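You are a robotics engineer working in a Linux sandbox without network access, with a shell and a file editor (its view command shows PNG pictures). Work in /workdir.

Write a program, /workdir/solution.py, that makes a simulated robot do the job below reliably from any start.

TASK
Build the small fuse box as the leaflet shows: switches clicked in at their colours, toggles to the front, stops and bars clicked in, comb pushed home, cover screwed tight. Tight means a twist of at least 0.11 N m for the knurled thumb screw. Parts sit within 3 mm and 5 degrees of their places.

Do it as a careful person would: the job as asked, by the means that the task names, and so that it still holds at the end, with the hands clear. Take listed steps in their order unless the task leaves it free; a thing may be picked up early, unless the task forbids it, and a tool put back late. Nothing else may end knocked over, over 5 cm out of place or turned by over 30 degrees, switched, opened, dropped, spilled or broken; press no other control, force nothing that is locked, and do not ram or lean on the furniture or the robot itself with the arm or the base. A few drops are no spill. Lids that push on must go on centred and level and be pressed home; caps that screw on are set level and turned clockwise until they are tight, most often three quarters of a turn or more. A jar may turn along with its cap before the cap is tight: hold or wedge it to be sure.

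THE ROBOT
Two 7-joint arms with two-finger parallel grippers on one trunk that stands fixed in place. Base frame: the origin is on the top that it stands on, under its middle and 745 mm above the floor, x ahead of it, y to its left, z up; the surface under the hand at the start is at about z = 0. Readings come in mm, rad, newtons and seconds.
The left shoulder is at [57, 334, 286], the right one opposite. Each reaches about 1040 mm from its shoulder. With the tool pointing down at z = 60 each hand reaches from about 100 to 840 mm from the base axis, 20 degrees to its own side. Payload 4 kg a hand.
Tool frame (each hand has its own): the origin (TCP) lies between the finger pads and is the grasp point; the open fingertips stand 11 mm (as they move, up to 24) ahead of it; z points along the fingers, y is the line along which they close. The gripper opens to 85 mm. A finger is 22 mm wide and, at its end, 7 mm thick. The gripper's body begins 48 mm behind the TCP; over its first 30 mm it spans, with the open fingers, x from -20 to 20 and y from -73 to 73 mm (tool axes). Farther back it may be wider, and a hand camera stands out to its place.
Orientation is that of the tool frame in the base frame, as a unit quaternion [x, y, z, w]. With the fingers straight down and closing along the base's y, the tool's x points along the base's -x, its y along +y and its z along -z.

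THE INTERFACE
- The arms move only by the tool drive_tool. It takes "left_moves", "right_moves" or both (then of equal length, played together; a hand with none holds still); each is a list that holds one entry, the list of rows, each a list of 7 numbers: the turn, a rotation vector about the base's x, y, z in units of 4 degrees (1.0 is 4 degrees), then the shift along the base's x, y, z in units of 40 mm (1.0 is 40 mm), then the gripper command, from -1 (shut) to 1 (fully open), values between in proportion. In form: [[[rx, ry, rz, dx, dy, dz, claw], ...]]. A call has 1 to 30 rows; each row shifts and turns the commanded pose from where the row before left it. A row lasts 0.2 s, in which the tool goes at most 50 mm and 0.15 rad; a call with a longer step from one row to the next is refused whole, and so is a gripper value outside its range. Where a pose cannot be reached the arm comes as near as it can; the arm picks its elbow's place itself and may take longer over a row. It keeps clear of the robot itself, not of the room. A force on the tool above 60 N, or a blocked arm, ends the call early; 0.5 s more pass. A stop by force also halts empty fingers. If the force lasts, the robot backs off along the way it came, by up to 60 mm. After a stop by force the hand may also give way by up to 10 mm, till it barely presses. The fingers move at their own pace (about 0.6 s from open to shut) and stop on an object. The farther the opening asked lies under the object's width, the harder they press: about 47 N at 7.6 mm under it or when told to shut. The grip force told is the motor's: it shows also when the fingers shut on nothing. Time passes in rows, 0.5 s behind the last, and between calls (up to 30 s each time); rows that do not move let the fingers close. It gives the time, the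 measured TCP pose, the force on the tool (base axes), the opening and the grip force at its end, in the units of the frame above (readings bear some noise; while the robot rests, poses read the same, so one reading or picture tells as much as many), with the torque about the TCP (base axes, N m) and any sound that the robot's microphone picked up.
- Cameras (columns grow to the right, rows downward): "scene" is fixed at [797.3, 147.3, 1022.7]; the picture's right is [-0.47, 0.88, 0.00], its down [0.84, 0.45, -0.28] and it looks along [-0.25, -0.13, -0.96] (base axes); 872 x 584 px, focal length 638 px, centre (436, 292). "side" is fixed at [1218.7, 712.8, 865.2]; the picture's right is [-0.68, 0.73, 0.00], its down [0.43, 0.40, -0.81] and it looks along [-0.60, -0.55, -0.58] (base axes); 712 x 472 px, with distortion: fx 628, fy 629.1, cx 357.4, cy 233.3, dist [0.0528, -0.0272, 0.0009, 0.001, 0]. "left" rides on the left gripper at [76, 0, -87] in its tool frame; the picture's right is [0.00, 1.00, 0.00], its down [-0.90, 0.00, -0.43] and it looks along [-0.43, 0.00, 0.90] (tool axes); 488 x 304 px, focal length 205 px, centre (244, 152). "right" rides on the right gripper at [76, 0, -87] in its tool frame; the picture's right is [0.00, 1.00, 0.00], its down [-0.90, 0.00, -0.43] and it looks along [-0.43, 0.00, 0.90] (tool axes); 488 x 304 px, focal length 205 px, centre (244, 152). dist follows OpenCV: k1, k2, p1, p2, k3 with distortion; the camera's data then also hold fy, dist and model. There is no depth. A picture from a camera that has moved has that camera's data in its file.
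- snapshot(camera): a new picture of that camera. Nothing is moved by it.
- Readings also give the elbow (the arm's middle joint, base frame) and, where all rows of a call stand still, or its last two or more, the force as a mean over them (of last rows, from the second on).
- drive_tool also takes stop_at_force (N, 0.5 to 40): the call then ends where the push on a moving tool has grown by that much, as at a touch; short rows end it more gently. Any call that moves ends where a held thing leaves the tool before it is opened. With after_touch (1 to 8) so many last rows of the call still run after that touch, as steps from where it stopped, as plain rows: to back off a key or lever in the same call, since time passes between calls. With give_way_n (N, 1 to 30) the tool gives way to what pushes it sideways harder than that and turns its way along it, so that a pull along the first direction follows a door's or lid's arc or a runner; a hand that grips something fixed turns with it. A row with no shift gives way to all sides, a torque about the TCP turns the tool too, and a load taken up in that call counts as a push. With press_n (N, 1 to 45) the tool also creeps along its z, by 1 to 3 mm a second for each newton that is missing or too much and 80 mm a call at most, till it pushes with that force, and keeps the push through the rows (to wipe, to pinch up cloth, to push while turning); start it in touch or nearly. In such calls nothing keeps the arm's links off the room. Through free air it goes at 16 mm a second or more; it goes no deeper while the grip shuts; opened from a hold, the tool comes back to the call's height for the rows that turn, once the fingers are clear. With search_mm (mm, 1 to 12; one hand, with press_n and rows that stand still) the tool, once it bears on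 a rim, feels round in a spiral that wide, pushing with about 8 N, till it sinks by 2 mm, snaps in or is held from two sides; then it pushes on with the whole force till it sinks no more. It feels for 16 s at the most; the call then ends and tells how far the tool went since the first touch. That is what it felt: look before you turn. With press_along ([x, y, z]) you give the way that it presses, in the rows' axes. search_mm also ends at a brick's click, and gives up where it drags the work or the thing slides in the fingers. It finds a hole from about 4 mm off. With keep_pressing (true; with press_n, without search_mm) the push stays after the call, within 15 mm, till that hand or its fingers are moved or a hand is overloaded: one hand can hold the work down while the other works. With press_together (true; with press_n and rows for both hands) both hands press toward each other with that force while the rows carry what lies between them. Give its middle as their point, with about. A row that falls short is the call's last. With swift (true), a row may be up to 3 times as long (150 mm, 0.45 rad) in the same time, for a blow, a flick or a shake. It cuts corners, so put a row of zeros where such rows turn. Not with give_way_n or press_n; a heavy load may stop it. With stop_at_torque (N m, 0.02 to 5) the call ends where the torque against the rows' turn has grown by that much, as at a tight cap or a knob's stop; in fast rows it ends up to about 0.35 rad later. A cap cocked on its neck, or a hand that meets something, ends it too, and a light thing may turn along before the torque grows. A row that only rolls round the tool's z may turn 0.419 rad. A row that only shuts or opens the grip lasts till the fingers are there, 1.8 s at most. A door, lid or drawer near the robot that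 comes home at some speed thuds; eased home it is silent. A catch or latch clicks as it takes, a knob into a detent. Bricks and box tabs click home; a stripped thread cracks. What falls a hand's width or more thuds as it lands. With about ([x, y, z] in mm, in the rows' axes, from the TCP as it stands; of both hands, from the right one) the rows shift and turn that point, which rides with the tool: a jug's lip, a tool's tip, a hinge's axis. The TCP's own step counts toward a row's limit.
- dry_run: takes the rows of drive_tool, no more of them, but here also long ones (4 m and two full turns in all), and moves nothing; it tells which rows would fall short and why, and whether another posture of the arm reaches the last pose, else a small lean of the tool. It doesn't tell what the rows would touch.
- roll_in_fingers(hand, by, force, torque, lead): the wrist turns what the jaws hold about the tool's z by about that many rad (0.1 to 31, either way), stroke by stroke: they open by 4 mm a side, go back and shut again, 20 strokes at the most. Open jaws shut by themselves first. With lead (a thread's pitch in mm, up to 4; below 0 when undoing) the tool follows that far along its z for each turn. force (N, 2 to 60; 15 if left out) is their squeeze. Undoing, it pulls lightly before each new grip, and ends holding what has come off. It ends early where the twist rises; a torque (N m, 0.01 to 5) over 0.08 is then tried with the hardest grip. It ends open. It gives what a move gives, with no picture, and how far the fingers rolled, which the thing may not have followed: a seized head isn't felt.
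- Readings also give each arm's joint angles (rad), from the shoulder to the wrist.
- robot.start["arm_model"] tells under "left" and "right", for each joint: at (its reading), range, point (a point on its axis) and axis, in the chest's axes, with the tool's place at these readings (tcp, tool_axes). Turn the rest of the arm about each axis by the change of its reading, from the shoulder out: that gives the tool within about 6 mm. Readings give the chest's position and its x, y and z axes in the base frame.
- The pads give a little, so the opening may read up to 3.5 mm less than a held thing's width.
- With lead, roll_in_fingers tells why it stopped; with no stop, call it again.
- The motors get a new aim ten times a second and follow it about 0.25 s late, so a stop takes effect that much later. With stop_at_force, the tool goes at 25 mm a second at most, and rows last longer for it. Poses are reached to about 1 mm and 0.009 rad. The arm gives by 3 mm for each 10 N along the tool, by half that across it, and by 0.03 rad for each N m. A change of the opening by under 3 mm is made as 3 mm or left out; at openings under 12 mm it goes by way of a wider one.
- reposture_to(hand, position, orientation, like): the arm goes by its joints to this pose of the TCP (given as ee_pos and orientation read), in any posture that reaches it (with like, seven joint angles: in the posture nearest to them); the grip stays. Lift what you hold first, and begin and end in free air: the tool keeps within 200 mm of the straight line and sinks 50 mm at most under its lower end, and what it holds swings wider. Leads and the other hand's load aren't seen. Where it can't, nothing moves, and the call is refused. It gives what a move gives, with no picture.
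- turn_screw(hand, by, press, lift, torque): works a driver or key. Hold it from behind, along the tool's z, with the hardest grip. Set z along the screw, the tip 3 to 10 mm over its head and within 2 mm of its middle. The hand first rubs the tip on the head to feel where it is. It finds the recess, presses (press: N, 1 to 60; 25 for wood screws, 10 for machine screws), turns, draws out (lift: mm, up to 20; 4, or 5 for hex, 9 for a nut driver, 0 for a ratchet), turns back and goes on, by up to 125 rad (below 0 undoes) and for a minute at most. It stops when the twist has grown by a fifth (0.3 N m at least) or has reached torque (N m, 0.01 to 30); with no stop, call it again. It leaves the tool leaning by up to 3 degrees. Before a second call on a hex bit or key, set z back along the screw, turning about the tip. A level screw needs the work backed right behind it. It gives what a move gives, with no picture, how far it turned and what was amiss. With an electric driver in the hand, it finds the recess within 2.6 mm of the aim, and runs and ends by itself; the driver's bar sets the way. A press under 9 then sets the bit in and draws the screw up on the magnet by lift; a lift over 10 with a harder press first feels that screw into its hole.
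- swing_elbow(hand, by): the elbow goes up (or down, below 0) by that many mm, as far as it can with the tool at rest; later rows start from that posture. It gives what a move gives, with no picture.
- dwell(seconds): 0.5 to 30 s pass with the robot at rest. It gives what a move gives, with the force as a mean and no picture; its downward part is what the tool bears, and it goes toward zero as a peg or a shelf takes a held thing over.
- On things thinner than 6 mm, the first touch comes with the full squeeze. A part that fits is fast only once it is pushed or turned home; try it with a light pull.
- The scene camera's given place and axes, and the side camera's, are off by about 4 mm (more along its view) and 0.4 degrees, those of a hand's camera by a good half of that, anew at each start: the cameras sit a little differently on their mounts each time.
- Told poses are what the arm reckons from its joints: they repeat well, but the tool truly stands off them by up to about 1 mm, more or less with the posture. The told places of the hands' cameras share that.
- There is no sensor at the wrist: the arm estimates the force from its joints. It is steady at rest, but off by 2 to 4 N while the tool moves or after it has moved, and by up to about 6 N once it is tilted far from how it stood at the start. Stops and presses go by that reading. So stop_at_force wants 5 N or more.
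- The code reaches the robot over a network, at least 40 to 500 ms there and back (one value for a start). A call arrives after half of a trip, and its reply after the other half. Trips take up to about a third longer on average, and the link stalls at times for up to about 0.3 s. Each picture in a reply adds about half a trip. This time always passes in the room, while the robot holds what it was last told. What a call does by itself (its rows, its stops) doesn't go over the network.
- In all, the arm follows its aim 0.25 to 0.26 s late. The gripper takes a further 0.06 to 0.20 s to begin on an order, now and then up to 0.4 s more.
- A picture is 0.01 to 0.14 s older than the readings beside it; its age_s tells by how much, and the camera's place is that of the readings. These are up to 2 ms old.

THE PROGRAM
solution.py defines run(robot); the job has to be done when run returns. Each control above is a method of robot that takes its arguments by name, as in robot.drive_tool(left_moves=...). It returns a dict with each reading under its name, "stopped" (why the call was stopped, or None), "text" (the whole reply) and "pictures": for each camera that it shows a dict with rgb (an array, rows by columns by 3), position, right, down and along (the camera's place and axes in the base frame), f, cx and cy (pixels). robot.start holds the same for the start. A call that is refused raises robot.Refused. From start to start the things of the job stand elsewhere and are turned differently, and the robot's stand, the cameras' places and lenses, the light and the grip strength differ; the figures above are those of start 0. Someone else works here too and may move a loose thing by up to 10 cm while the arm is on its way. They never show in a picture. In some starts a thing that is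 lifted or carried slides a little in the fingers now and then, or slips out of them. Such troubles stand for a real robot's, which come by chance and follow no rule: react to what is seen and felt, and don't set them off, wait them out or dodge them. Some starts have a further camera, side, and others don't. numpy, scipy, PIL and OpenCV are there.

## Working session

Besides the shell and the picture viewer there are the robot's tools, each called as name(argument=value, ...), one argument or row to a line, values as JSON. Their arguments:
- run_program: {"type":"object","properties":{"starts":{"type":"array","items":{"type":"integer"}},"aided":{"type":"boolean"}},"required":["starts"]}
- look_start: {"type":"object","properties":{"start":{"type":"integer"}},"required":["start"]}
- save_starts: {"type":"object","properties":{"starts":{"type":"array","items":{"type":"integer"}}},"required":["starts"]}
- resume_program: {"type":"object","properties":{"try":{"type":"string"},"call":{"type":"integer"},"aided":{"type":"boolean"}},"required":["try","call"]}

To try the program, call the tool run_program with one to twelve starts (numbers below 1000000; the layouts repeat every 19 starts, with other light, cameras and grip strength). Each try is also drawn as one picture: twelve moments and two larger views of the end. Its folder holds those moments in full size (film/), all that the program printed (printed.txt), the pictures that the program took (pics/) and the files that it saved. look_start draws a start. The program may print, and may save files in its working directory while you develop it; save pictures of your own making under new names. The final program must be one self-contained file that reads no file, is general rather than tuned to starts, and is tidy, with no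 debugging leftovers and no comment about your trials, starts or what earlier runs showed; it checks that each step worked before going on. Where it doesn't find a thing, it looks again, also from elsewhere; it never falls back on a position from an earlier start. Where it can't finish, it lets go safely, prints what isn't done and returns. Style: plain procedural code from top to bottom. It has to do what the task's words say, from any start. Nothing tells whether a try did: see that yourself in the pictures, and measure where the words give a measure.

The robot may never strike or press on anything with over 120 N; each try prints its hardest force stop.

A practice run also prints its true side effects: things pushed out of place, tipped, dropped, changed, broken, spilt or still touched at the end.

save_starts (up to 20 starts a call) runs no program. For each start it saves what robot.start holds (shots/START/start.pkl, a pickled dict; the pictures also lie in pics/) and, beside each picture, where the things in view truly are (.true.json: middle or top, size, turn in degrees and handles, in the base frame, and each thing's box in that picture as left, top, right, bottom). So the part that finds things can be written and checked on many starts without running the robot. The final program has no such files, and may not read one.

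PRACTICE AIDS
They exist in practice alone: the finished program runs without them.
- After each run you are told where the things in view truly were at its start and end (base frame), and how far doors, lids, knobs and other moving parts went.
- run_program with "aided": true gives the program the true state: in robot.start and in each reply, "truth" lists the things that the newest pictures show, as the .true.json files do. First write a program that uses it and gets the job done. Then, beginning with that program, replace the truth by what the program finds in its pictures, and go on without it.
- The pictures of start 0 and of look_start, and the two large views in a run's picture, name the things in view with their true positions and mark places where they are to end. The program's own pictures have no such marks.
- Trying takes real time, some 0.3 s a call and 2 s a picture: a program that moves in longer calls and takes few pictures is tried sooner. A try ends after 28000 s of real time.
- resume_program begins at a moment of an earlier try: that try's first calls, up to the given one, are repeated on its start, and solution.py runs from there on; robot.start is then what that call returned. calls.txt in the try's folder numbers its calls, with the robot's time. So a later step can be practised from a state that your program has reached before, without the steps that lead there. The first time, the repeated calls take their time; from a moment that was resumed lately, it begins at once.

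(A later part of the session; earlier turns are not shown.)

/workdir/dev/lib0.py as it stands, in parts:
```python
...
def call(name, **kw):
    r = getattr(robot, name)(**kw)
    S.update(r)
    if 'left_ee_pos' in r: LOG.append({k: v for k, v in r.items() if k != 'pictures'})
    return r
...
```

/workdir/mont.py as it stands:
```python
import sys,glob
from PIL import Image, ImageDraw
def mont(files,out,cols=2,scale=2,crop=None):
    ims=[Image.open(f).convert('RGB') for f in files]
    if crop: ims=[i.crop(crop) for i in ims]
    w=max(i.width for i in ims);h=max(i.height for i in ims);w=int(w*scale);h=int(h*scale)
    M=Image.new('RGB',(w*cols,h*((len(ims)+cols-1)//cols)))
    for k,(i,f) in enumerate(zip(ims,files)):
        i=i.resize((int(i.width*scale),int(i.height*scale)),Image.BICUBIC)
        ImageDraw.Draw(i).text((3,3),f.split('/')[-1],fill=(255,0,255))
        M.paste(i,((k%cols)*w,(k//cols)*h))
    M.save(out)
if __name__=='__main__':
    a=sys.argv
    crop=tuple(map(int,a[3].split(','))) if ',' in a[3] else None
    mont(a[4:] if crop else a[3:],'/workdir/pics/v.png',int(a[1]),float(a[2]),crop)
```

```bash
cd /workdir && for s in 0 1 2 3; do echo "--- $s"; cat runs/023_start$s/printed.txt | tail -5 | cut -c1-200; grep "=====" runs/023_start$s/log.txt | tail -5; tail -3 runs/023_start$s/log.txt | cut -c1-200; done
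```

```text
--- 0
done 8 1489.8
[271 445] ===== yellow switch
[312 507] ===== orange switch
[347 565] ===== purple switch
[383 624] ===== purple switch
[421 686] ===== end stop
[836 1457]   seat costs [inf,inf] slid 1.71 2.19
[836 1457] put down at [420.,215.,26.] -179.78 up 1.00 tool z [3.4,-0.,-89.9]
[839 1468]   hold [1.,-0.3,0.] [0.1,0.3,0.2] share 0.98 0.58 like 0.46 w 48.00
--- 1
done 10 1355.7
[287 440] ===== purple switch
[328 498] ===== purple switch
[418 634] ===== end stop
[505 753] ===== end stop
[543 806] ===== blue bar
[905 1337]   seat costs [inf,inf] slid 0.52 3.00
[905 1337] put down at [507.,321.,16.] 179.89 up 0.00 tool z [-0.1,-51.6,-73.7]
[907 1339]   hold [-0.2,-0.1,-0.6] [-0.1,0.9,0.1] share 0.94 0.64 like 0.56 w 79.90
--- 2
done 8 1067.5
[257 388] ===== yellow switch
[291 430] ===== orange switch
[328 475] ===== purple switch
[363 518] ===== purple switch
[398 561] ===== end stop
[694 1068]   gone end stop 0.59 0.09 0.97
[694 1068] survey: missing ['holder']
[695 1068] survey: missing ['holder']
--- 3
done 9 875.6
[225 416] ===== orange switch
[269 490] ===== purple switch
[309 558] ===== purple switch
[346 623] ===== end stop
[436 782] ===== end stop
[470 864]   spot left end stop [568.7,-35.5,50.4] 76.22 up 1.00 share 0.15 like 0.16
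[470 864]   spot left end stop [619.7,-15.3,50.4] 60.75 up 1.00 share 0.15 like 0.12
[470 864]   spot left end stop [616.2,-19.8,50.4] 69.51 up 1.00 share 0.15 like 0.11
```

```bash
cd /workdir && sed -n '/end stop/,$p' runs/023_start2/log.txt | cut -c1-200 | grep -v "plan \|near\|spot" | head -90
```

```text
[398 561] ===== end stop
[414 590]   gripped 48.00 F [-1.,-2.6,0.9] err [0.5,-0.1,-0.3]
[416 593]   hold [-0.4,0.7,0.5] [-0.2,-1.1,0.1] share 0.76 0.55 like 0.39 w 48.00
[416 593]   seat costs [inf,1.7] slid 0.96 1.16
[421 599]   hold [1.2,-0.2,0.5] [0.,0.2,0.1] share 0.70 0.37 like 0.21 w 48.00
[421 599]   base [0.4,0.1,-0.2] [0.,-0.1,-0.] share 0.84
[426 607]   hold [-19.7,-0.1,-17.6] [-0.1,12.,0.1] share 0.00 0.50 like 0.33 w 48.00
[427 610]   seat costs [inf,1.5] slid 1.38 0.97
[431 612]   hold [0.1,0.1,-0.6] [-0.1,-0.1,0.1] share 0.68 0.40 like 0.20 w 48.00
[431 612]   base [-0.1,-0.6,0.2] [-0.,0.,0.] share 0.84
[436 620]   hold [-20.,0.,-15.8] [0.,15.1,-0.] share 0.00 0.52 like 0.34 w 48.00
[436 620]   base [0.3,0.6,0.2] [0.,-0.1,0.1] share 0.76
[437 623]   seat costs [inf,inf] slid 24.57 14.06
[438 623]   * drive_tool stopped in row 4 (right hand): the force on the tool changed by as much as was asked; the  ['snap'] 
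[448 648]   gone end stop 0.58 0.10 1.62
[448 648]   gone screw 0.21 -0.62 1.17
[448 648] survey: missing ['holder']
[504 739]   gripped 48.00 F [-0.6,-0.7,1.2] err [0.3,0.3,0.2]
[506 742]   hold [0.6,0.5,0.7] [-0.1,-0.9,-0.1] share 0.85 0.56 like 0.40 w 48.00
[506 742]   seat costs [inf,1.7] slid 1.05 0.87
[510 747]   hold [1.2,-0.2,-0.1] [0.1,0.2,-0.1] share 0.78 0.44 like 0.20 w 48.00
[510 747]   base [-0.2,-0.2,0.3] [-0.,0.1,-0.1] share 0.83
[514 750]   * drive_tool stopped in row 3 (right hand): the force on the tool changed by as much as was asked; the  [] 
[515 757]   seat costs [inf,1.5] slid 1.93 0.73
[519 759]   hold [0.4,-0.1,-0.1] [0.,0.1,-0.1] share 0.83 0.30 like 0.20 w 48.00
[519 759]   base [0.2,0.1,-0.4] [0.,-0.1,0.] share 0.85
[523 762]   * drive_tool stopped in row 3 (right hand): the force on the tool changed by as much as was asked; the  [] 
[524 769]   seat costs [inf,1.5] slid 2.24 0.69
[528 771]   hold [-0.1,0.1,0.] [0.,-0.2,-0.1] share 0.86 0.47 like 0.20 w 48.00
[528 771]   base [-0.1,-0.3,-0.1] [0.,0.,0.] share 0.86
[532 775]   * drive_tool stopped in row 3 (right hand): the force on the tool changed by as much as was asked; the  [] 
[533 781] put down at [287.,166.,26.] -134.93 up 1.00 tool z [1.,0.9,-90.]
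[536 792]   hold [-0.8,-0.9,0.4] [0.2,0.1,0.1] share 0.99 0.61 like 0.43 w 48.00
[555 822]   gripped 48.00 F [-0.8,-0.5,1.] err [0.3,-0.1,0.3]
[557 825]   hold [-0.6,-0.6,0.9] [0.2,-1.6,-0.1] share 0.94 0.67 like 0.40 w 48.00
[557 825]   seat costs [inf,inf] slid 1.20 1.60
[557 825] put down at [287.,166.,26.] 45.07 up 1.00 tool z [1.9,1.6,-90.]
[561 830]   hold [0.2,-0.1,0.] [0.,0.1,-0.] share 0.96 0.58 like 0.42 w 48.00
[577 857]   gripped 48.00 F [-1.6,-1.9,1.] err [-0.1,-0.2,-0.5]
[579 860]   hold [-0.,-0.6,-0.] [0.1,-0.8,-0.] share 0.99 0.59 like 0.41 w 48.00
[579 860]   seat costs [1.7,inf] slid 0.60 0.82
[584 870]   hold [1.,0.4,0.] [-0.1,0.2,0.] share 0.60 0.35 like 0.19 w 48.00
[584 870]   base [0.2,0.2,0.1] [0.,-0.,0.] share 0.84
[588 873]   * drive_tool stopped in row 3 (right hand): the force on the tool changed by as much as was asked; the  [] 
[589 880]   seat costs [1.5,inf] slid 0.96 0.62
[593 882]   hold [0.1,0.1,-0.3] [-0.,-0.2,0.] share 0.69 0.39 like 0.19 w 48.00
[593 882]   base [-0.2,0.1,-0.2] [-0.,0.,0.] share 0.83
[597 885]   * drive_tool stopped in row 3 (right hand): the force on the tool changed by as much as was asked; the  [] 
[598 892]   seat costs [inf,inf] slid 1.13 0.84
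[598 892] put down at [287.,166.,26.] 0.07 up 1.00 tool z [1.3,0.1,-90.]
[603 906]   hold [-1.6,-1.,-0.1] [0.2,-0.1,-0.] share 0.79 0.57 like 0.45 w 48.00
[624 934]   gripped 48.00 F [0.5,-1.2,0.1] err [-0.4,0.7,0.3]
[626 936]   hold [0.2,-0.8,0.7] [0.2,-1.,0.] share 0.77 0.59 like 0.46 w 48.00
[626 936]   seat costs [inf,1.8] slid 1.12 0.98
[630 948]   hold [1.,0.2,0.8] [-0.1,0.3,0.1] share 0.44 0.28 like 0.20 w 48.00
[630 948] put down at [287.,166.,26.] -134.93 up 1.00 tool z [1.3,0.9,-90.]
[635 960]   hold [0.6,-0.1,0.4] [-0.,-0.1,0.] share 0.99 0.97 like 0.43 w 48.00
[651 984]   gripped 48.00 F [0.7,-1.4,0.1] err [-0.6,0.1,0.5]
[653 987]   hold [-0.4,-0.7,1.3] [0.2,-1.,0.] share 0.83 0.64 like 0.42 w 48.00
[653 987]   seat costs [1.7,inf] slid 1.54 1.04
[657 996]   hold [0.7,0.5,0.3] [-0.2,0.3,0.1] share 0.58 0.29 like 0.21 w 48.00
[657 996]   base [0.2,-0.2,0.1] [-0.,0.,-0.1] share 0.85
[661 999]   * drive_tool stopped in row 3 (right hand): the force on the tool changed by as much as was asked; the  [] 
[662 1006]   seat costs [1.5,inf] slid 1.68 0.72
[666 1008]   hold [-0.1,0.3,-0.3] [-0.1,-0.2,0.] share 0.62 0.41 like 0.20 w 48.00
[666 1008]   base [-0.5,0.3,0.2] [0.,0.,0.1] share 0.84
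[670 1011]   * drive_tool stopped in row 3 (right hand): the force on the tool changed by as much as was asked; the  [] 
[671 1018]   seat costs [1.5,inf] slid 1.35 0.94
[675 1020]   hold [0.3,0.2,-0.3] [-0.1,-0.1,-0.] share 0.68 0.38 like 0.20 w 48.00
[675 1020]   base [0.3,-0.4,-0.2] [-0.,-0.,-0.1] share 0.85
[679 1024]   * drive_tool stopped in row 3 (right hand): the force on the tool changed by as much as was asked; the  [] 
[680 1030] put down at [287.,166.,26.] 0.07 up 1.00 tool z [1.5,0.3,-90.]
[683 1043]   hold [-1.4,-1.,0.] [0.3,0.1,-0.] share 0.77 0.55 like 0.45 w 48.00
[694 1068]   gone end stop 0.59 0.09 0.97
[694 1068] survey: missing ['holder']
[695 1068] survey: missing ['holder']
```

```bash
cd /workdir && grep -B3 -A1 "left the tool" runs/023_start*/log.txt | cut -c1-190; for s in 0 1 3; do n=$(grep "left the tool" runs/023_start$s/log.txt | sed 's/\[\([0-9]*\) .*/\1/'); for k in $n; do sed -n "$((k-3)),$((k+1))p" runs/023_start$s/calls.txt | tr '\n' '|'; echo; done; done
```

```text
runs/023_start0/log.txt-[77 153] plan left cost 0.01 grip 45 True tool [467.3,243.9,192.5] -89.84 lean 0.09
runs/023_start0/log.txt-[81 159]   near [0.3,-0.2,-0.1] 0.12 share 0.90 spare 16
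runs/023_start0/log.txt-[84 165]   gripped 44.80 F [-0.7,-1.3,1.5] err [-0.3,-0.4,0.7]
runs/023_start0/log.txt:[85 165]   * drive_tool stopped in row 6 (left hand): the held thing left the tool; the commanded pose is now the  [] 
runs/023_start0/log.txt-[86 166] put down at [473.,214.,46.] 90.22 up 1.00 tool z [-0.,-0.,-90.]
--
runs/023_start0/log.txt-[134 238] plan left cost 0.01 grip 45 True tool [474.2,213.6,192.5] 0.40 lean 0.09
runs/023_start0/log.txt-[138 244]   near [0.1,0.,-0.1] 0.08 share 0.95 spare 16
runs/023_start0/log.txt-[143 251]   gripped 44.80 F [0.1,0.3,0.9] err [-0.6,0.1,-0.7]
runs/023_start0/log.txt:[144 251]   * drive_tool stopped in row 6 (left hand): the held thing left the tool; the commanded pose is now the  [] 
runs/023_start0/log.txt-[145 253] put down at [473.,214.,46.] 90.22 up 1.00 tool z [-0.,-0.,-90.]
--
runs/023_start0/log.txt-[671 1126]   hold [20.5,-0.1,-15.4] [-0.,44.4,-0.] share 0.00 0.20 like 0.03 w 48.00
runs/023_start0/log.txt-[672 1130]   seat costs [inf,inf] slid 1.04 1.97
runs/023_start0/log.txt-[672 1130] put down at [469.,215.,26.] -179.78 up 1.00 tool z [3.1,0.2,-89.9]
runs/023_start0/log.txt:[673 1130]   * reposture_to stopped (left hand): the held thing left the tool; the commanded pose is now the measured  ['thud'] 
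runs/023_start0/log.txt-[674 1139] plan left cost 0.50 grip 48 True tool [437.6,317.1,162.5] 0.32 lean 0.08
--
runs/023_start0/log.txt-[733 1249]   base [0.1,0.4,0.1] [0.1,-0.,0.1] share 0.78
runs/023_start0/log.txt-[734 1253]   seat costs [inf,inf] slid 19.68 28.67
runs/023_start0/log.txt-[734 1253] put down at [420.,215.,26.] 45.22 up 1.00 tool z [30.4,30.7,-79.]
runs/023_start0/log.txt:[735 1253]   * reposture_to stopped (left hand): the held thing left the tool; the commanded pose is now the measured  ['thud, thud'] 
runs/023_start0/log.txt-[741 1268]   gone holder 0.81 0.07 0.31
--
runs/023_start0/log.txt-[778 1343]   gripped 48.00 F [1.6,0.4,-0.8] err [-0.4,-0.2,-0.]
runs/023_start0/log.txt-[780 1346]   hold [0.,-0.3,0.1] [0.,-1.2,0.1] share 0.96 0.93 like 0.51 w 48.00
runs/023_start0/log.txt-[780 1346]   seat costs [inf,1.9] slid 0.30 1.23
runs/023_start0/log.txt:[781 1346]   * reposture_to stopped (right hand): the held thing left the tool; the commanded pose is now the measured ['thud'] 
runs/023_start0/log.txt-[781 1352] put down at [420.,215.,26.] 0.22 up 1.00 tool z [1.9,-0.1,-90.]
--
runs/023_start1/log.txt-[36 91] plan left cost 0.01 grip 45 True tool [466.5,174.7,192.5] -90.15 lean 0.09
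runs/023_start1/log.txt-[42 99]   near [-0.5,-0.2,-0.] 0.08 share 0.94 spare 16
runs/023_start1/log.txt-[47 105]   gripped 44.90 F [1.6,0.6,0.2] err [-0.6,0.7,-0.3]
runs/023_start1/log.txt:[48 105]   * drive_tool stopped in row 9 (left hand): the held thing left the tool; the commanded pose is now the  [] 
runs/023_start1/log.txt-[49 107] put down at [445.,175.,46.] 89.89 up 1.00 tool z [-0.,0.,-90.]
--
runs/023_start1/log.txt-[333 509] plan left cost 0.33 grip 45 True tool [349.6,319.1,192.5] -90.32 lean 0.08
runs/023_start1/log.txt-[339 516]   near [-0.4,-0.2,0.] 0.19 share 0.93 spare 16
runs/023_start1/log.txt-[344 522]   gripped 44.90 F [2.7,0.9,-0.8] err [-0.6,0.,-0.1]
runs/023_start1/log.txt:[345 522]   * drive_tool stopped in row 6 (left hand): the held thing left the tool; the commanded pose is now the  [] 
runs/023_start1/log.txt-[346 524] put down at [402.,192.,46.] 89.89 up 1.00 tool z [-0.,0.,-90.]
--
runs/023_start1/log.txt-[370 556]   gripped 44.90 F [1.5,1.6,0.3] err [-0.5,0.4,-0.1]
runs/023_start1/log.txt-[372 559]   hold [1.3,0.4,-0.7] [0.1,0.,0.2] share 0.90 0.89 like 0.33 w 44.90
runs/023_start1/log.txt-[372 559]   seat costs [0.6] slid 1.53 0.24
runs/023_start1/log.txt:[373 559]   * reposture_to stopped (left hand): the held thing left the tool; the commanded pose is now the measured  ['thud'] 
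runs/023_start1/log.txt-[373 565] put down at [402.,192.,46.] -135.11 up 1.00 tool z [0.1,-0.1,-90.]
--
runs/023_start1/log.txt-[595 891] plan left cost 0.41 grip 7.80 True tool [479.5,173.6,161.6] 135.41 lean 0.08
runs/023_start1/log.txt-[601 899]   near [-0.6,-0.4,-0.] 0.11 share 0.99 spare 16
runs/023_start1/log.txt-[606 904]   gripped 7.90 F [2.3,-1.,-0.8] err [-0.5,0.5,0.1]
runs/023_start1/log.txt:[607 904]   * drive_tool stopped in row 10 (left hand): the held thing left the tool; the commanded pose is now the [] 
runs/023_start1/log.txt-[608 906] put down at [422.,212.,19.8] 89.89 up 1.00 tool z [-0.,0.,-90.]
--
runs/023_start3/log.txt-[362 657]   gripped 48.00 F [-0.6,-0.8,1.6] err [-0.1,-0.2,-0.3]
runs/023_start3/log.txt-[364 660]   hold [-1.,-0.4,0.5] [0.2,-0.6,-0.1] share 0.90 0.64 like 0.39 w 48.00
runs/023_start3/log.txt-[364 660]   seat costs [inf,1.9] slid 1.17 0.65
runs/023_start3/log.txt:[365 660]   * reposture_to stopped (left hand): the held thing left the tool; the commanded pose is now the measured  ['thud'] 
runs/023_start3/log.txt-[365 668] put down at [641.,206.,26.] -44.99 up 1.00 tool z [0.5,-0.9,-90.]
82 160.7 s drive_tool|83 162.9 s drive_tool|84 164.7 s drive_tool|85 166.4 s drive_tool|86 166.6 s snapshot|
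141 247.3 s drive_tool|142 249.5 s drive_tool|143 251.3 s drive_tool|144 253.1 s drive_tool|145 253.3 s snapshot|
670 1126.4 s drive_tool|671 1126.6 s snapshot|672 1129.9 s drive_tool|673 1137.6 s reposture_to|674 1139.1 s drive_tool|
732 1249.3 s drive_tool|733 1249.5 s snapshot|734 1253.2 s drive_tool|735 1259.4 s reposture_to|736 1260.9 s drive_tool|
778 1343.3 s drive_tool|779 1346.4 s drive_tool|780 1346.6 s snapshot|781 1351.9 s reposture_to|782 1359.8 s reposture_to|
45 101.4 s drive_tool|46 103.5 s drive_tool|47 105.0 s drive_tool|48 107.1 s drive_tool|49 107.2 s snapshot|
342 518.4 s drive_tool|343 520.5 s drive_tool|344 522.1 s drive_tool|345 524.3 s drive_tool|346 524.4 s snapshot|
370 556.4 s drive_tool|371 559.4 s drive_tool|372 559.4 s snapshot|373 564.6 s reposture_to|374 570.7 s reposture_to|
604 901.1 s drive_tool|605 902.5 s drive_tool|606 903.7 s drive_tool|607 906.0 s drive_tool|608 906.1 s snapshot|
362 656.9 s drive_tool|363 660.1 s drive_tool|364 660.5 s snapshot|365 667.6 s reposture_to|366 672.8 s reposture_to|
```

```bash
cd /workdir && for s in 0 1 2 3; do echo "start $s picks: $(grep -c gripped runs/023_start$s/log.txt)"; grep "hold" runs/023_start$s/log.txt | grep -v "survey\|spot" | awk '{print}' | python3 -c "
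import sys,re
for l in sys.stdin:
    m=re.search(r'hold \[(.*?)\] \[(.*?)\]',l)
    if not m: continue
    a=[float(x) for x in m[1].split(',')];b=[float(x) for x in m[2].split(',')]
    if max(map(abs,a))>1.6 or max(map(abs,b))>2.5: print('   ',l.strip()[:140])
" | head -14; done
```

```text
start 0 picks: 25
    [119 216]   hold [-1.,-0.2,4.5] [-0.1,1.8,-0.2] share 0.50 0.40 like 0.16 w 44.80
    [124 222]   hold [0.8,-0.1,7.9] [-0.1,-0.7,-0.2] share 0.57 0.85 like 0.32 w 44.80
    [443 722]   hold [-0.2,0.3,3.] [-0.1,-0.7,-0.] share 0.76 0.49 like 0.39 w 48.00
    [448 731]   hold [20.5,-0.1,-15.7] [-0.,38.7,0.] share 0.00 0.17 like 0.07 w 48.00
    [513 841]   hold [19.8,0.1,-14.2] [-0.,42.2,0.] share 0.00 0.18 like 0.06 w 48.00
    [571 946]   hold [20.9,0.2,-18.6] [-0.,40.7,0.1] share 0.00 0.34 like 0.03 w 48.00
    [600 997]   hold [-2.,-0.1,2.9] [0.1,-0.8,-0.1] share 0.91 0.95 like 0.51 w 48.00
    [630 1048]   hold [-2.3,0.6,-0.9] [-0.2,-0.1,0.1] share 0.74 0.56 like 0.40 w 48.00
    [635 1057]   hold [11.9,0.,-20.] [0.1,26.6,-0.1] share 0.00 0.43 like 0.08 w 48.00
    [671 1126]   hold [20.5,-0.1,-15.4] [-0.,44.4,-0.] share 0.00 0.20 like 0.03 w 48.00
    [696 1178]   hold [20.2,0.,-13.7] [-0.,44.8,0.] share 0.00 0.25 like 0.07 w 48.00
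    [733 1249]   hold [9.6,-0.1,-17.8] [0.1,30.,-0.1] share 0.00 0.62 like 0.06 w 48.00
start 1 picks: 29
    [495 741]   hold [1.3,0.3,-1.7] [-0.1,-2.3,-0.1] share 0.63 0.25 like 0.21 w 47.90
    [571 844]   hold [-1.,0.5,-0.6] [-0.1,9.8,0.1] share 0.68 0.85 like 0.08 w 7.90
    [575 851]   hold [7.1,0.,-3.5] [0.,-25.2,0.] share 0.84 0.90 like 0.11 w 7.90
    [580 859]   hold [-6.5,-0.3,7.8] [0.1,20.7,0.1] share 0.84 0.94 like 0.19 w 7.90
    [585 876]   hold [-0.2,-0.,2.6] [0.1,0.2,0.] share 0.91 0.78 like 0.15 w 7.90
    [653 977]   hold [0.2,-0.1,-0.2] [0.1,3.1,-0.1] share 0.98 0.83 like 0.47 w 79.90
    [679 1015]   hold [-0.1,-0.1,-0.] [0.1,3.9,-0.2] share 0.96 0.64 like 0.55 w 79.90
    [732 1089]   hold [0.1,-0.1,-0.5] [-0.1,3.3,0.1] share 0.98 0.63 like 0.55 w 79.90
    [757 1124]   hold [-0.1,-0.1,-0.] [0.3,3.4,-0.6] share 0.96 0.79 like 0.55 w 79.90
    [783 1160]   hold [0.8,0.,-1.] [-0.2,3.3,0.4] share 0.97 0.67 like 0.54 w 79.90
    [803 1192]   hold [0.4,0.2,1.] [-0.,3.,0.1] share 0.99 0.86 like 0.56 w 79.90
    [829 1229]   hold [0.9,-0.1,-0.3] [-0.2,3.8,0.4] share 0.98 0.70 like 0.54 w 79.90
    [879 1300]   hold [0.3,0.,-0.9] [-0.1,3.7,0.1] share 0.94 0.69 like 0.54 w 79.90
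    [905 1337]   hold [0.4,0.,-0.3] [-0.,3.,0.] share 0.94 0.80 like 0.55 w 79.90
start 2 picks: 16
    [97 177]   hold [-1.2,0.2,1.7] [-0.1,-0.1,-0.] share 0.77 0.38 like 0.27 w 44.70
    [426 607]   hold [-19.7,-0.1,-17.6] [-0.1,12.,0.1] share 0.00 0.50 like 0.33 w 48.00
    [436 620]   hold [-20.,0.,-15.8] [0.,15.1,-0.] share 0.00 0.52 like 0.34 w 48.00
start 3 picks: 11
    [134 264]   hold [-0.4,-0.4,4.7] [-0.,-0.,0.1] share 0.83 0.35 like 0.17 w 44.80
    [248 459]   hold [0.1,0.2,6.3] [-0.1,-1.1,-0.1] share 0.74 0.29 like 0.03 w 44.80
```

```bash
cd /workdir && ls runs/023_start1/pics | sed -n '1,400p' | grep png | tr '\n' ' ' | fold -w 200 | tail -8; python mont.py 3 2 120,40,370,260 runs/023_start1/pics/{561,566,571,575,580,585}_left.png
```

```text
_left.png 183_left.png 189_left.png 202_left.png 205_left.png 211_left.png 218_left.png 222_left.png 226_left.png 240_left.png 243_left.png 250_left.png 256_left.png 261_left.png 267_left.png 280_left
.png 286_left.png 292_left.png 300_left.png 305_left.png 311_left.png 322_left.png 327_left.png 334_left.png 341_left.png 347_left.png 352_left.png 365_left.png 371_left.png 377_left.png 384_left.png 
389_left.png 396_scene.png 399_left.png 404_left.png 411_left.png 417_left.png 421_scene.png 426_left.png 432_left.png 437_left.png 443_left.png 448_left.png 459_left.png 464_left.png 471_left.png 477
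_left.png 482_left.png 490_left.png 494_left.png 502_left.png 506_left.png 515_left.png 521_left.png 529_left.png 534_left.png 539_left.png 549_left.png 555_left.png 561_left.png 568_left.png 573_left
.png 578_left.png 589_left.png 594_left.png 600_left.png 607_left.png 612_left.png 618_left.png 622_left.png 627_left.png 632_left.png 643_left.png 649_left.png 656_left.png 661_left.png 665_scene.png
 670_left.png 676_left.png 687_left.png 692_left.png 696_left.png 702_left.png 707_left.png 717_left.png 723_left.png 728_left.png 732_left.png 743_left.png 749_left.png 756_left.png 760_left.png 769_
left.png 775_left.png 783_left.png 787_left.png 797_left.png 803_left.png 808_left.png 812_left.png 822_left.png 828_left.png 835_left.png 842_left.png 848_left.png 855_left.png 859_left.png 870_left.
png 875_left.png 882_left.png 886_left.png 896_left.png 902_left.png 909_left.png 912_left.png 921_left.png 926_left.png 933_left.png 937_left.png 946_left.png 952_left.png 960_left.png 962_left.png Traceback (most recent call last):
  File "/workdir/mont.py", line 16, in <module>
    mont(a[4:] if crop else a[3:],'/workdir/pics/v.png',int(a[1]),float(a[2]),crop)
    ~~~~^^^^^^^^^^^^^^^^^^^^^^^^^^^^^^^^^^^^^^^^^^^^^^^^^^^^^^^^^^^^^^^^^^^^^^^^^^^
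  File "/workdir/mont.py", line 4, in mont
    ims=[Image.open(f).convert('RGB') for f in files]
         ~~~~~~~~~~^^^
    fp = builtins.open(filename, "rb")
FileNotFoundError: [Errno 2] No such file or directory: 'runs/023_start1/pics/566_left.png'
```

View /workdir/pics/v.png

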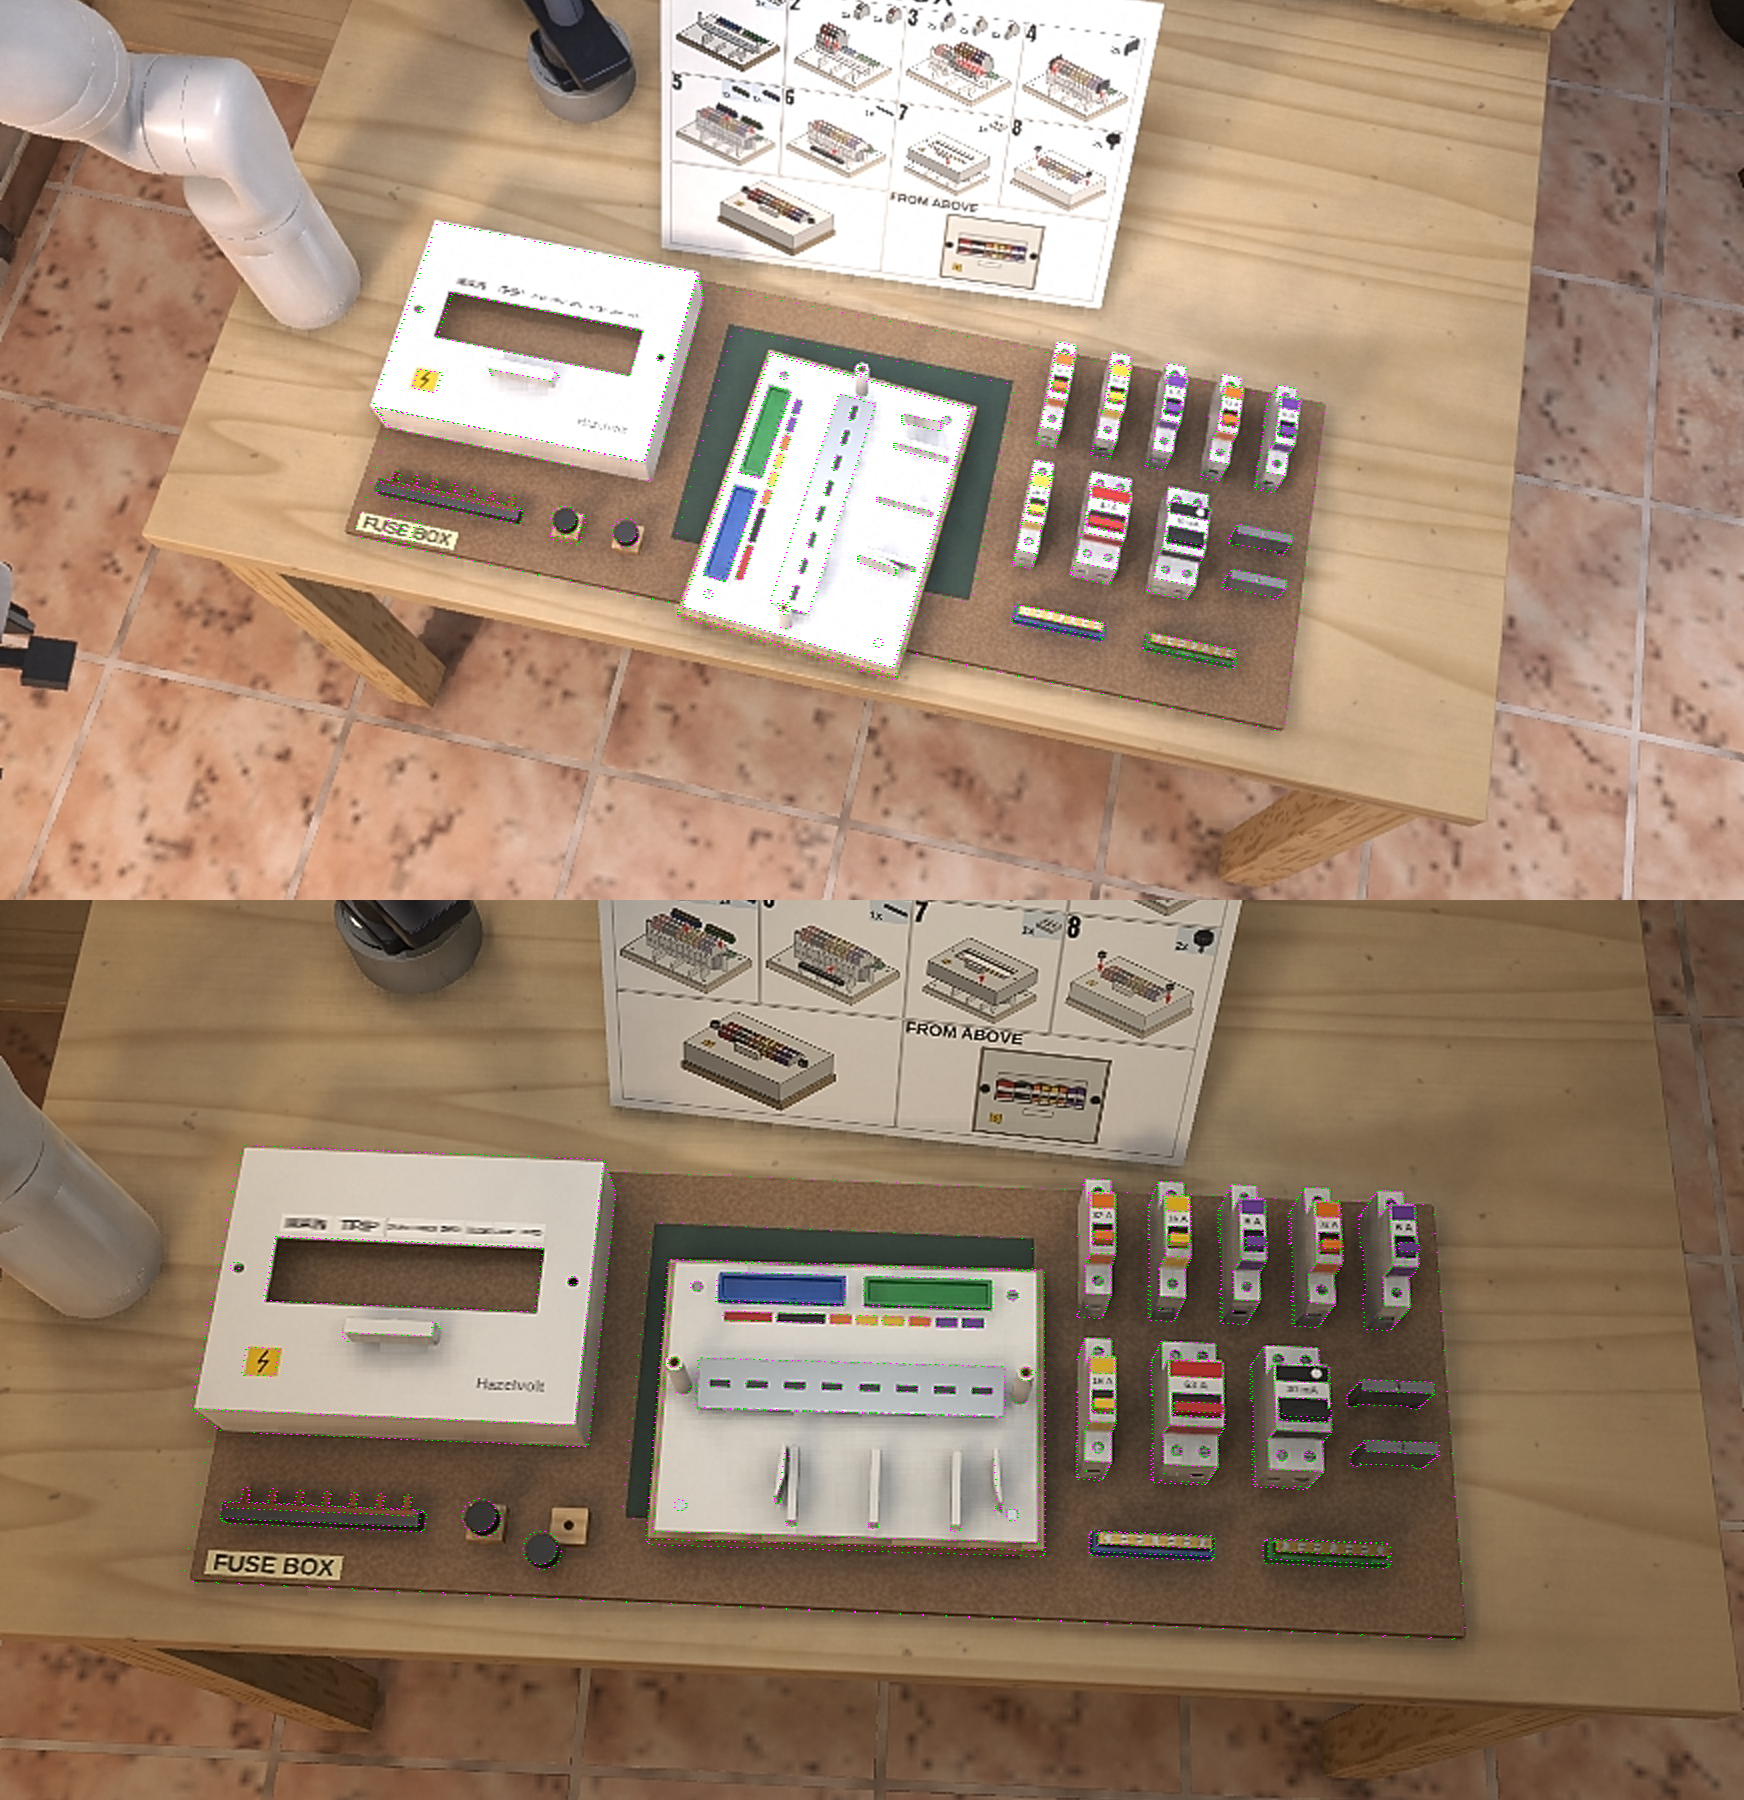

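```bash
cd /workdir && cat > dev/pn.py <<'E'
"""picture file of a call: pn.py run_dir call..."""
import sys,glob
def pn(d,*calls):
    snaps=[int(l.split()[0]) for l in open(d+'/calls.txt') if 'snapshot' in l]
    files=sorted([f for f in glob.glob(d+'/pics/*.png') if not f.split('/')[-1].startswith('000_')],key=lambda f:int(f.split('/')[-1].split('_')[0]))
    files=files[len(files)-len(snaps):] if len(files)>=len(snaps) else [None]*(len(snaps)-len(files))+files
    return [files[max(i for i,s in enumerate(snaps) if s<=c)] for c in calls]
if __name__=='__main__': print(*pn(sys.argv[1],*map(int,sys.argv[2:])))
E
df -h /workdir | tail -1; du -sh runs; python dev/pn.py runs/023_start1 561 566 571 575 580 585; python mont.py 3 2 130,60,360,260 $(python dev/pn.py runs/023_start1 561 566 571 575 580 585)
```

```text
/dev/vda        252G  2.3G   79G   3% /
510M	runs
runs/023_start1/pics/607_left.png runs/023_start1/pics/612_left.png runs/023_start1/pics/618_left.png runs/023_start1/pics/622_left.png runs/023_start1/pics/627_left.png runs/023_start1/pics/632_left.png
```

View /workdir/pics/v.png

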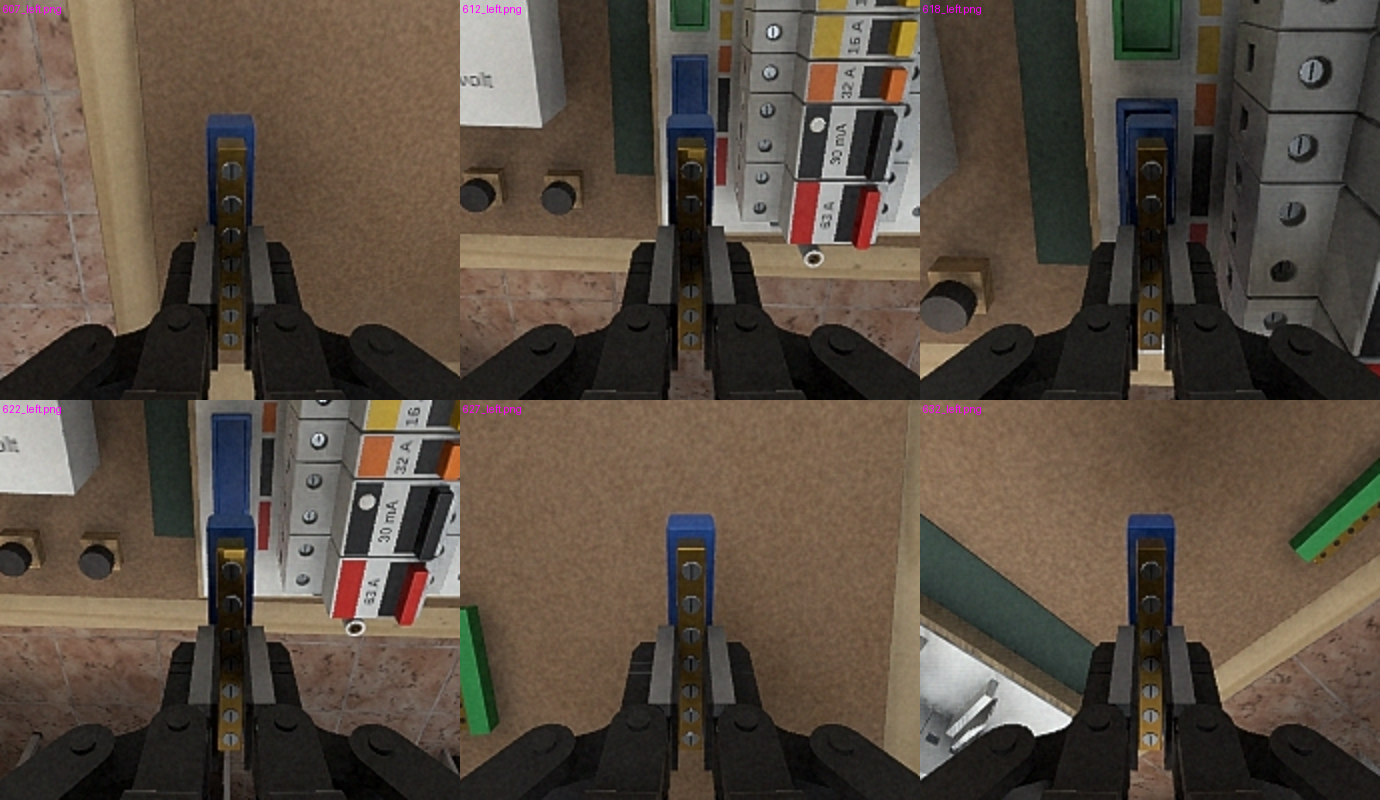

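```bash
cd /workdir; ls runs | tr '\n' ' '; echo; tail -45 runs/020_*/solution.py | cut -c1-220; cat runs/020_*/printed.txt | cut -c1-130 | sed -n '1,70p'
```

```text
002_start15 003_start15 004_start15 005_start34 007_start15 008_start15 009_start15 010_start15 011_start15 012_start15 013_start15 014_start15 015_start15 016_start15 017_start15 018_start15 019_start15 020_start15 021_start1 021_start2 022_start0 022_start13 022_start14 022_start16 022_start18 022_start27 022_start3 022_start4 022_start5 022_start6 022_start7 022_start9 023_start0 023_start1 023_start2 023_start3 
import sys; sys.path.insert(0, '/workdir/dev')
from L import *
import pickle
def txt(): return [l[:300] for l in state.readings['text'].split('\n') if not l.startswith(('left_', 'right_', 'chest', 'clock', 'truth')) and 'allow' not in l]
def find(name,near):
    ts=[t for t in state.readings['truth'] if name in t['name'] and np.hypot(t['centre'][0]-near[0],t['centre'][1]-near[1])<40]
    return [(t['centre'],t['yaw']) for t in ts]
def run(robot):
    if 'arm_model' not in robot.start: robot.start['arm_model']=pickle.load(open('/workdir/shots/15/start.pkl','rb'))['arm_model']
    take_over(robot)
    h='right'; state.width[h]=28
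    T=hp(-90,0,(439.5,-175.3,82.8+5.2+2+24))
    print(gap_between(placed(T,tool(h)[:3,3]),tool(h)))
    settle(h,T@about_z(-30)); snap(h)
    for i in range(48):
        drive(h,[T@about_z(-30)],0); t0=state.readings['right_ft_torque']
        r=drive(h,[T@about_z(x)@shift(0,0,1.0) for x in (-10,10,30)],0)
        line=(i,r['clock'],tool(h)[2,3],round(np.degrees(turn_vector(inverse(T)@tool(h))[2]),1),force(h),t0[2],r['right_ft_torque'][2],opening(h),txt())
        set_fingers(h,28); drive(h,[T@about_z(x) for x in (10,-10,-30)])
        snap(h); b=find('base',(440,-60)); print(*line,find('screw',(440,-175)),b[0][1] if b else None)
        if 'heard' in r['text'] or not b or abs(b[0][1]-90)>4: break
    move(h,shift(0,0,60)@T); snap(h); snap(); print(find('screw',(440,-175)),find('base',(440,-60)))
(np.float64(0.0), np.float64(0.458433019382798))
0 643.5 114.0 30.5 [-2.   0.1  2.2] 0.0 -0.02 21.5 [] [([440.0, -175.0, 88.0], 48.0)] 90.0
1 650.7 114.5 30.2 [ 0.5 -0.4  3.1] 0.05 -0.07 21.5 [] [([440.0, -175.0, 88.0], -12.0)] 90.0
2 658.1 113.7 30.3 [-0.5 -0.6  2.5] -0.03 -0.01 21.5 [] [([440.0, -175.0, 88.0], -73.0)] 90.0
3 665.2 113.7 30.3 [-0.1 -1.6  2.5] 0.02 -0.07 21.2 [] [([440.0, -175.0, 88.0], -133.0)] 90.0
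4 672.4 114.0 30.4 [ 0.8 -0.7  2.5] -0.11 -0.06 21.2 [] [([440.0, -175.0, 88.0], 167.0)] 90.0
5 679.5 113.9 30.3 [-0.7 -0.6  1.8] 0.03 -0.06 21.2 [] [([440.0, -175.0, 88.0], 106.0)] 90.0
6 687.0 114.1 30.5 [-1.3 -1.1  2.2] -0.12 -0.1 21.2 [] [([440.0, -175.0, 88.0], 46.0)] 90.0
7 694.4 113.8 30.3 [-0.4 -1.1  2.4] -0.03 -0.12 21.2 [] [([440.0, -175.0, 88.0], -14.0)] 90.0
8 701.3 114.0 30.5 [-0.5  0.   2.5] -0.01 -0.13 21.2 [] [([440.0, -175.0, 87.0], -74.0)] 90.0
9 708.5 114.1 30.7 [-0.8 -0.9  1.4] -0.07 -0.14 21.2 [] [([440.0, -175.0, 87.0], -135.0)] 90.0
10 715.7 114.4 30.3 [-0.7 -0.6  3.5] -0.1 0.07 21.2 [] [([440.0, -175.0, 87.0], 165.0)] 90.0
11 723.1 113.4 30.5 [ 0.7 -0.7  2.7] -0.08 -0.04 21.2 [] [([440.0, -175.0, 87.0], 105.0)] 90.0
12 730.1 113.6 30.5 [ 0.8 -0.7  3.6] -0.03 0.03 21.2 [] [([440.0, -175.0, 87.0], 45.0)] 90.0
13 737.4 113.9 30.6 [-1.6 -1.2  2.2] -0.08 -0.13 21.2 [] [([440.0, -175.0, 87.0], -15.0)] 90.0
14 744.4 113.9 30.4 [ 0.3 -0.2  3. ] -0.16 0.02 21.2 [] [([440.0, -175.0, 87.0], -75.0)] 90.0
15 751.9 113.5 30.5 [ 0.7 -0.9  3. ] 0.03 -0.16 21.2 [] [([440.0, -175.0, 87.0], -135.0)] 90.0
16 759.0 113.8 30.4 [-0.3 -1.   1.3] 0.02 -0.07 21.2 [] [([440.0, -175.0, 86.0], 164.0)] 90.0
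17 766.4 113.7 30.3 [-1.1 -1.3  3.3] -0.09 -0.05 21.2 [] [([440.0, -175.0, 86.0], 104.0)] 90.0
18 773.9 113.9 30.4 [ 0.  -0.2  3.7] -0.05 -0.06 21.2 [] [([440.0, -175.0, 86.0], 44.0)] 90.0
19 781.2 114.1 30.4 [1.7 0.  3.6] -0.05 -0.01 21.2 [] [([440.0, -175.0, 86.0], -16.0)] 90.0
20 788.0 113.8 30.3 [-0.9 -0.9  2.6] -0.05 -0.02 21.2 [] [([440.0, -175.0, 86.0], -76.0)] 90.0
21 794.7 113.8 30.4 [ 0.  -0.9  1.8] -0.17 -0.13 21.2 [] [([440.0, -175.0, 86.0], -136.0)] 90.0
22 801.7 113.8 30.5 [ 1.3 -0.3  1.7] -0.04 -0.02 21.2 [] [([440.0, -175.0, 86.0], 164.0)] 90.0
23 809.2 113.9 30.5 [-1.1 -2.6  3.9] -0.03 -0.08 21.2 [] [([440.0, -175.0, 86.0], 103.0)] 90.0
24 816.4 114.1 30.3 [ 0.4 -1.5  3.5] -0.09 -0.09 21.2 [] [([440.0, -175.0, 85.0], 43.0)] 90.0
25 823.8 113.9 30.4 [-0.7 -0.3  3.2] -0.08 -0.09 21.2 [] [([440.0, -175.0, 85.0], -17.0)] 90.0
26 830.9 114.1 30.4 [ 0.1 -1.7  3.9] -0.12 -0.12 21.2 [] [([440.0, -175.0, 85.0], -77.0)] 90.0
27 838.0 113.8 30.3 [-0.1 -1.3  3.1] 0.01 -0.13 21.2 [] [([440.0, -175.0, 85.0], -137.0)] 90.0
28 845.0 113.9 30.7 [-0.7 -1.9  3.6] -0.03 -0.1 21.2 [] [([440.0, -175.0, 85.0], 163.0)] 90.0
29 851.9 114.2 30.3 [-0.5 -1.3  3.5] 0.03 -0.05 21.2 [] [([440.0, -175.0, 85.0], 102.0)] 90.0
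30 859.0 114.4 29.9 [-1.1 -1.1  2.9] -0.05 0.19 21.2 [] [([440.0, -175.0, 85.0], 43.0)] 90.0
31 866.8 114.1 29.6 [ 0.8 -0.6  1.4] -0.01 0.35 22.0 [] [([440.0, -175.0, 85.0], -6.0)] 90.0
32 873.9 114.0 29.3 [ 1.5 -0.4  2.9] -0.03 0.35 21.5 [] [([440.0, -175.0, 85.0], -11.0)] 90.0
33 880.9 113.5 29.4 [0.7 0.4 3.4] 0.0 0.24 21.2 [] [([440.0, -175.0, 85.0], -14.0)] 90.0
34 887.8 113.6 29.8 [-0.1 -1.2  3.3] -0.18 0.24 21.2 [] [([440.0, -175.0, 85.0], -16.0)] 90.0
35 895.1 113.2 29.7 [ 0.9 -0.4 -0.2] 0.06 0.11 21.5 [] [([440.0, -175.0, 85.0], -18.0)] 90.0
36 902.0 113.2 30.0 [ 0.5 -0.7 -0.2] -0.08 0.04 21.5 [] [([440.0, -175.0, 85.0], -20.0)] 90.0
37 909.3 113.5 29.9 [-0.7 -1.5  3.4] -0.14 0.13 21.5 [] [([440.0, -175.0, 85.0], -22.0)] 90.0
38 916.5 113.6 29.9 [ 0.  -2.3  0.5] -0.11 0.25 22.0 [] [([440.0, -175.0, 85.0], -25.0)] 90.0
39 923.8 113.1 29.9 [ 0.  -0.2  0.5] -0.06 0.09 22.0 [] [([440.0, -175.0, 85.0], -27.0)] 90.0
40 931.0 113.9 29.7 [1.1 1.  1.6] -0.17 0.27 22.0 [] [([440.0, -175.0, 85.0], -29.0)] 90.0
41 938.2 113.9 29.3 [ 0.3 -1.1  2.8] -0.09 0.31 22.0 [] [([440.0, -175.0, 85.0], -32.0)] 90.0
42 946.1 113.8 29.4 [ 1.2 -0.3  2.7] -0.21 0.29 22.0 [] [([440.0, -175.0, 85.0], -35.0)] 90.0
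43 953.2 113.5 29.6 [ 1.9 -1.3  3. ] -0.04 0.33 21.5 [] [([440.0, -175.0, 85.0], -38.0)] 90.0
44 960.7 114.0 29.3 [ 1.6 -1.2  3.8] -0.06 0.33 21.5 [] [([440.0, -175.0, 85.0], -40.0)] 90.0
45 967.9 113.2 29.6 [-0.6  0.5  1.7] -0.03 0.46 21.2 [] [([440.0, -175.0, 85.0], -43.0)] 90.0
46 976.2 113.6 29.7 [3.6 0.8 2.5] -0.05 0.33 21.2 [] [([439.0, -175.0, 85.0], -45.0)] 90.0
47 983.9 114.1 29.9 [ 4.8 -0.3  2.4] -0.1 0.12 21.2 [] [([439.0, -175.0, 85.0], -47.0)] 90.0
[([439.0, -175.0, 85.0], -47.0)] [([445.0, -62.0, 46.0], 90.0)]
```

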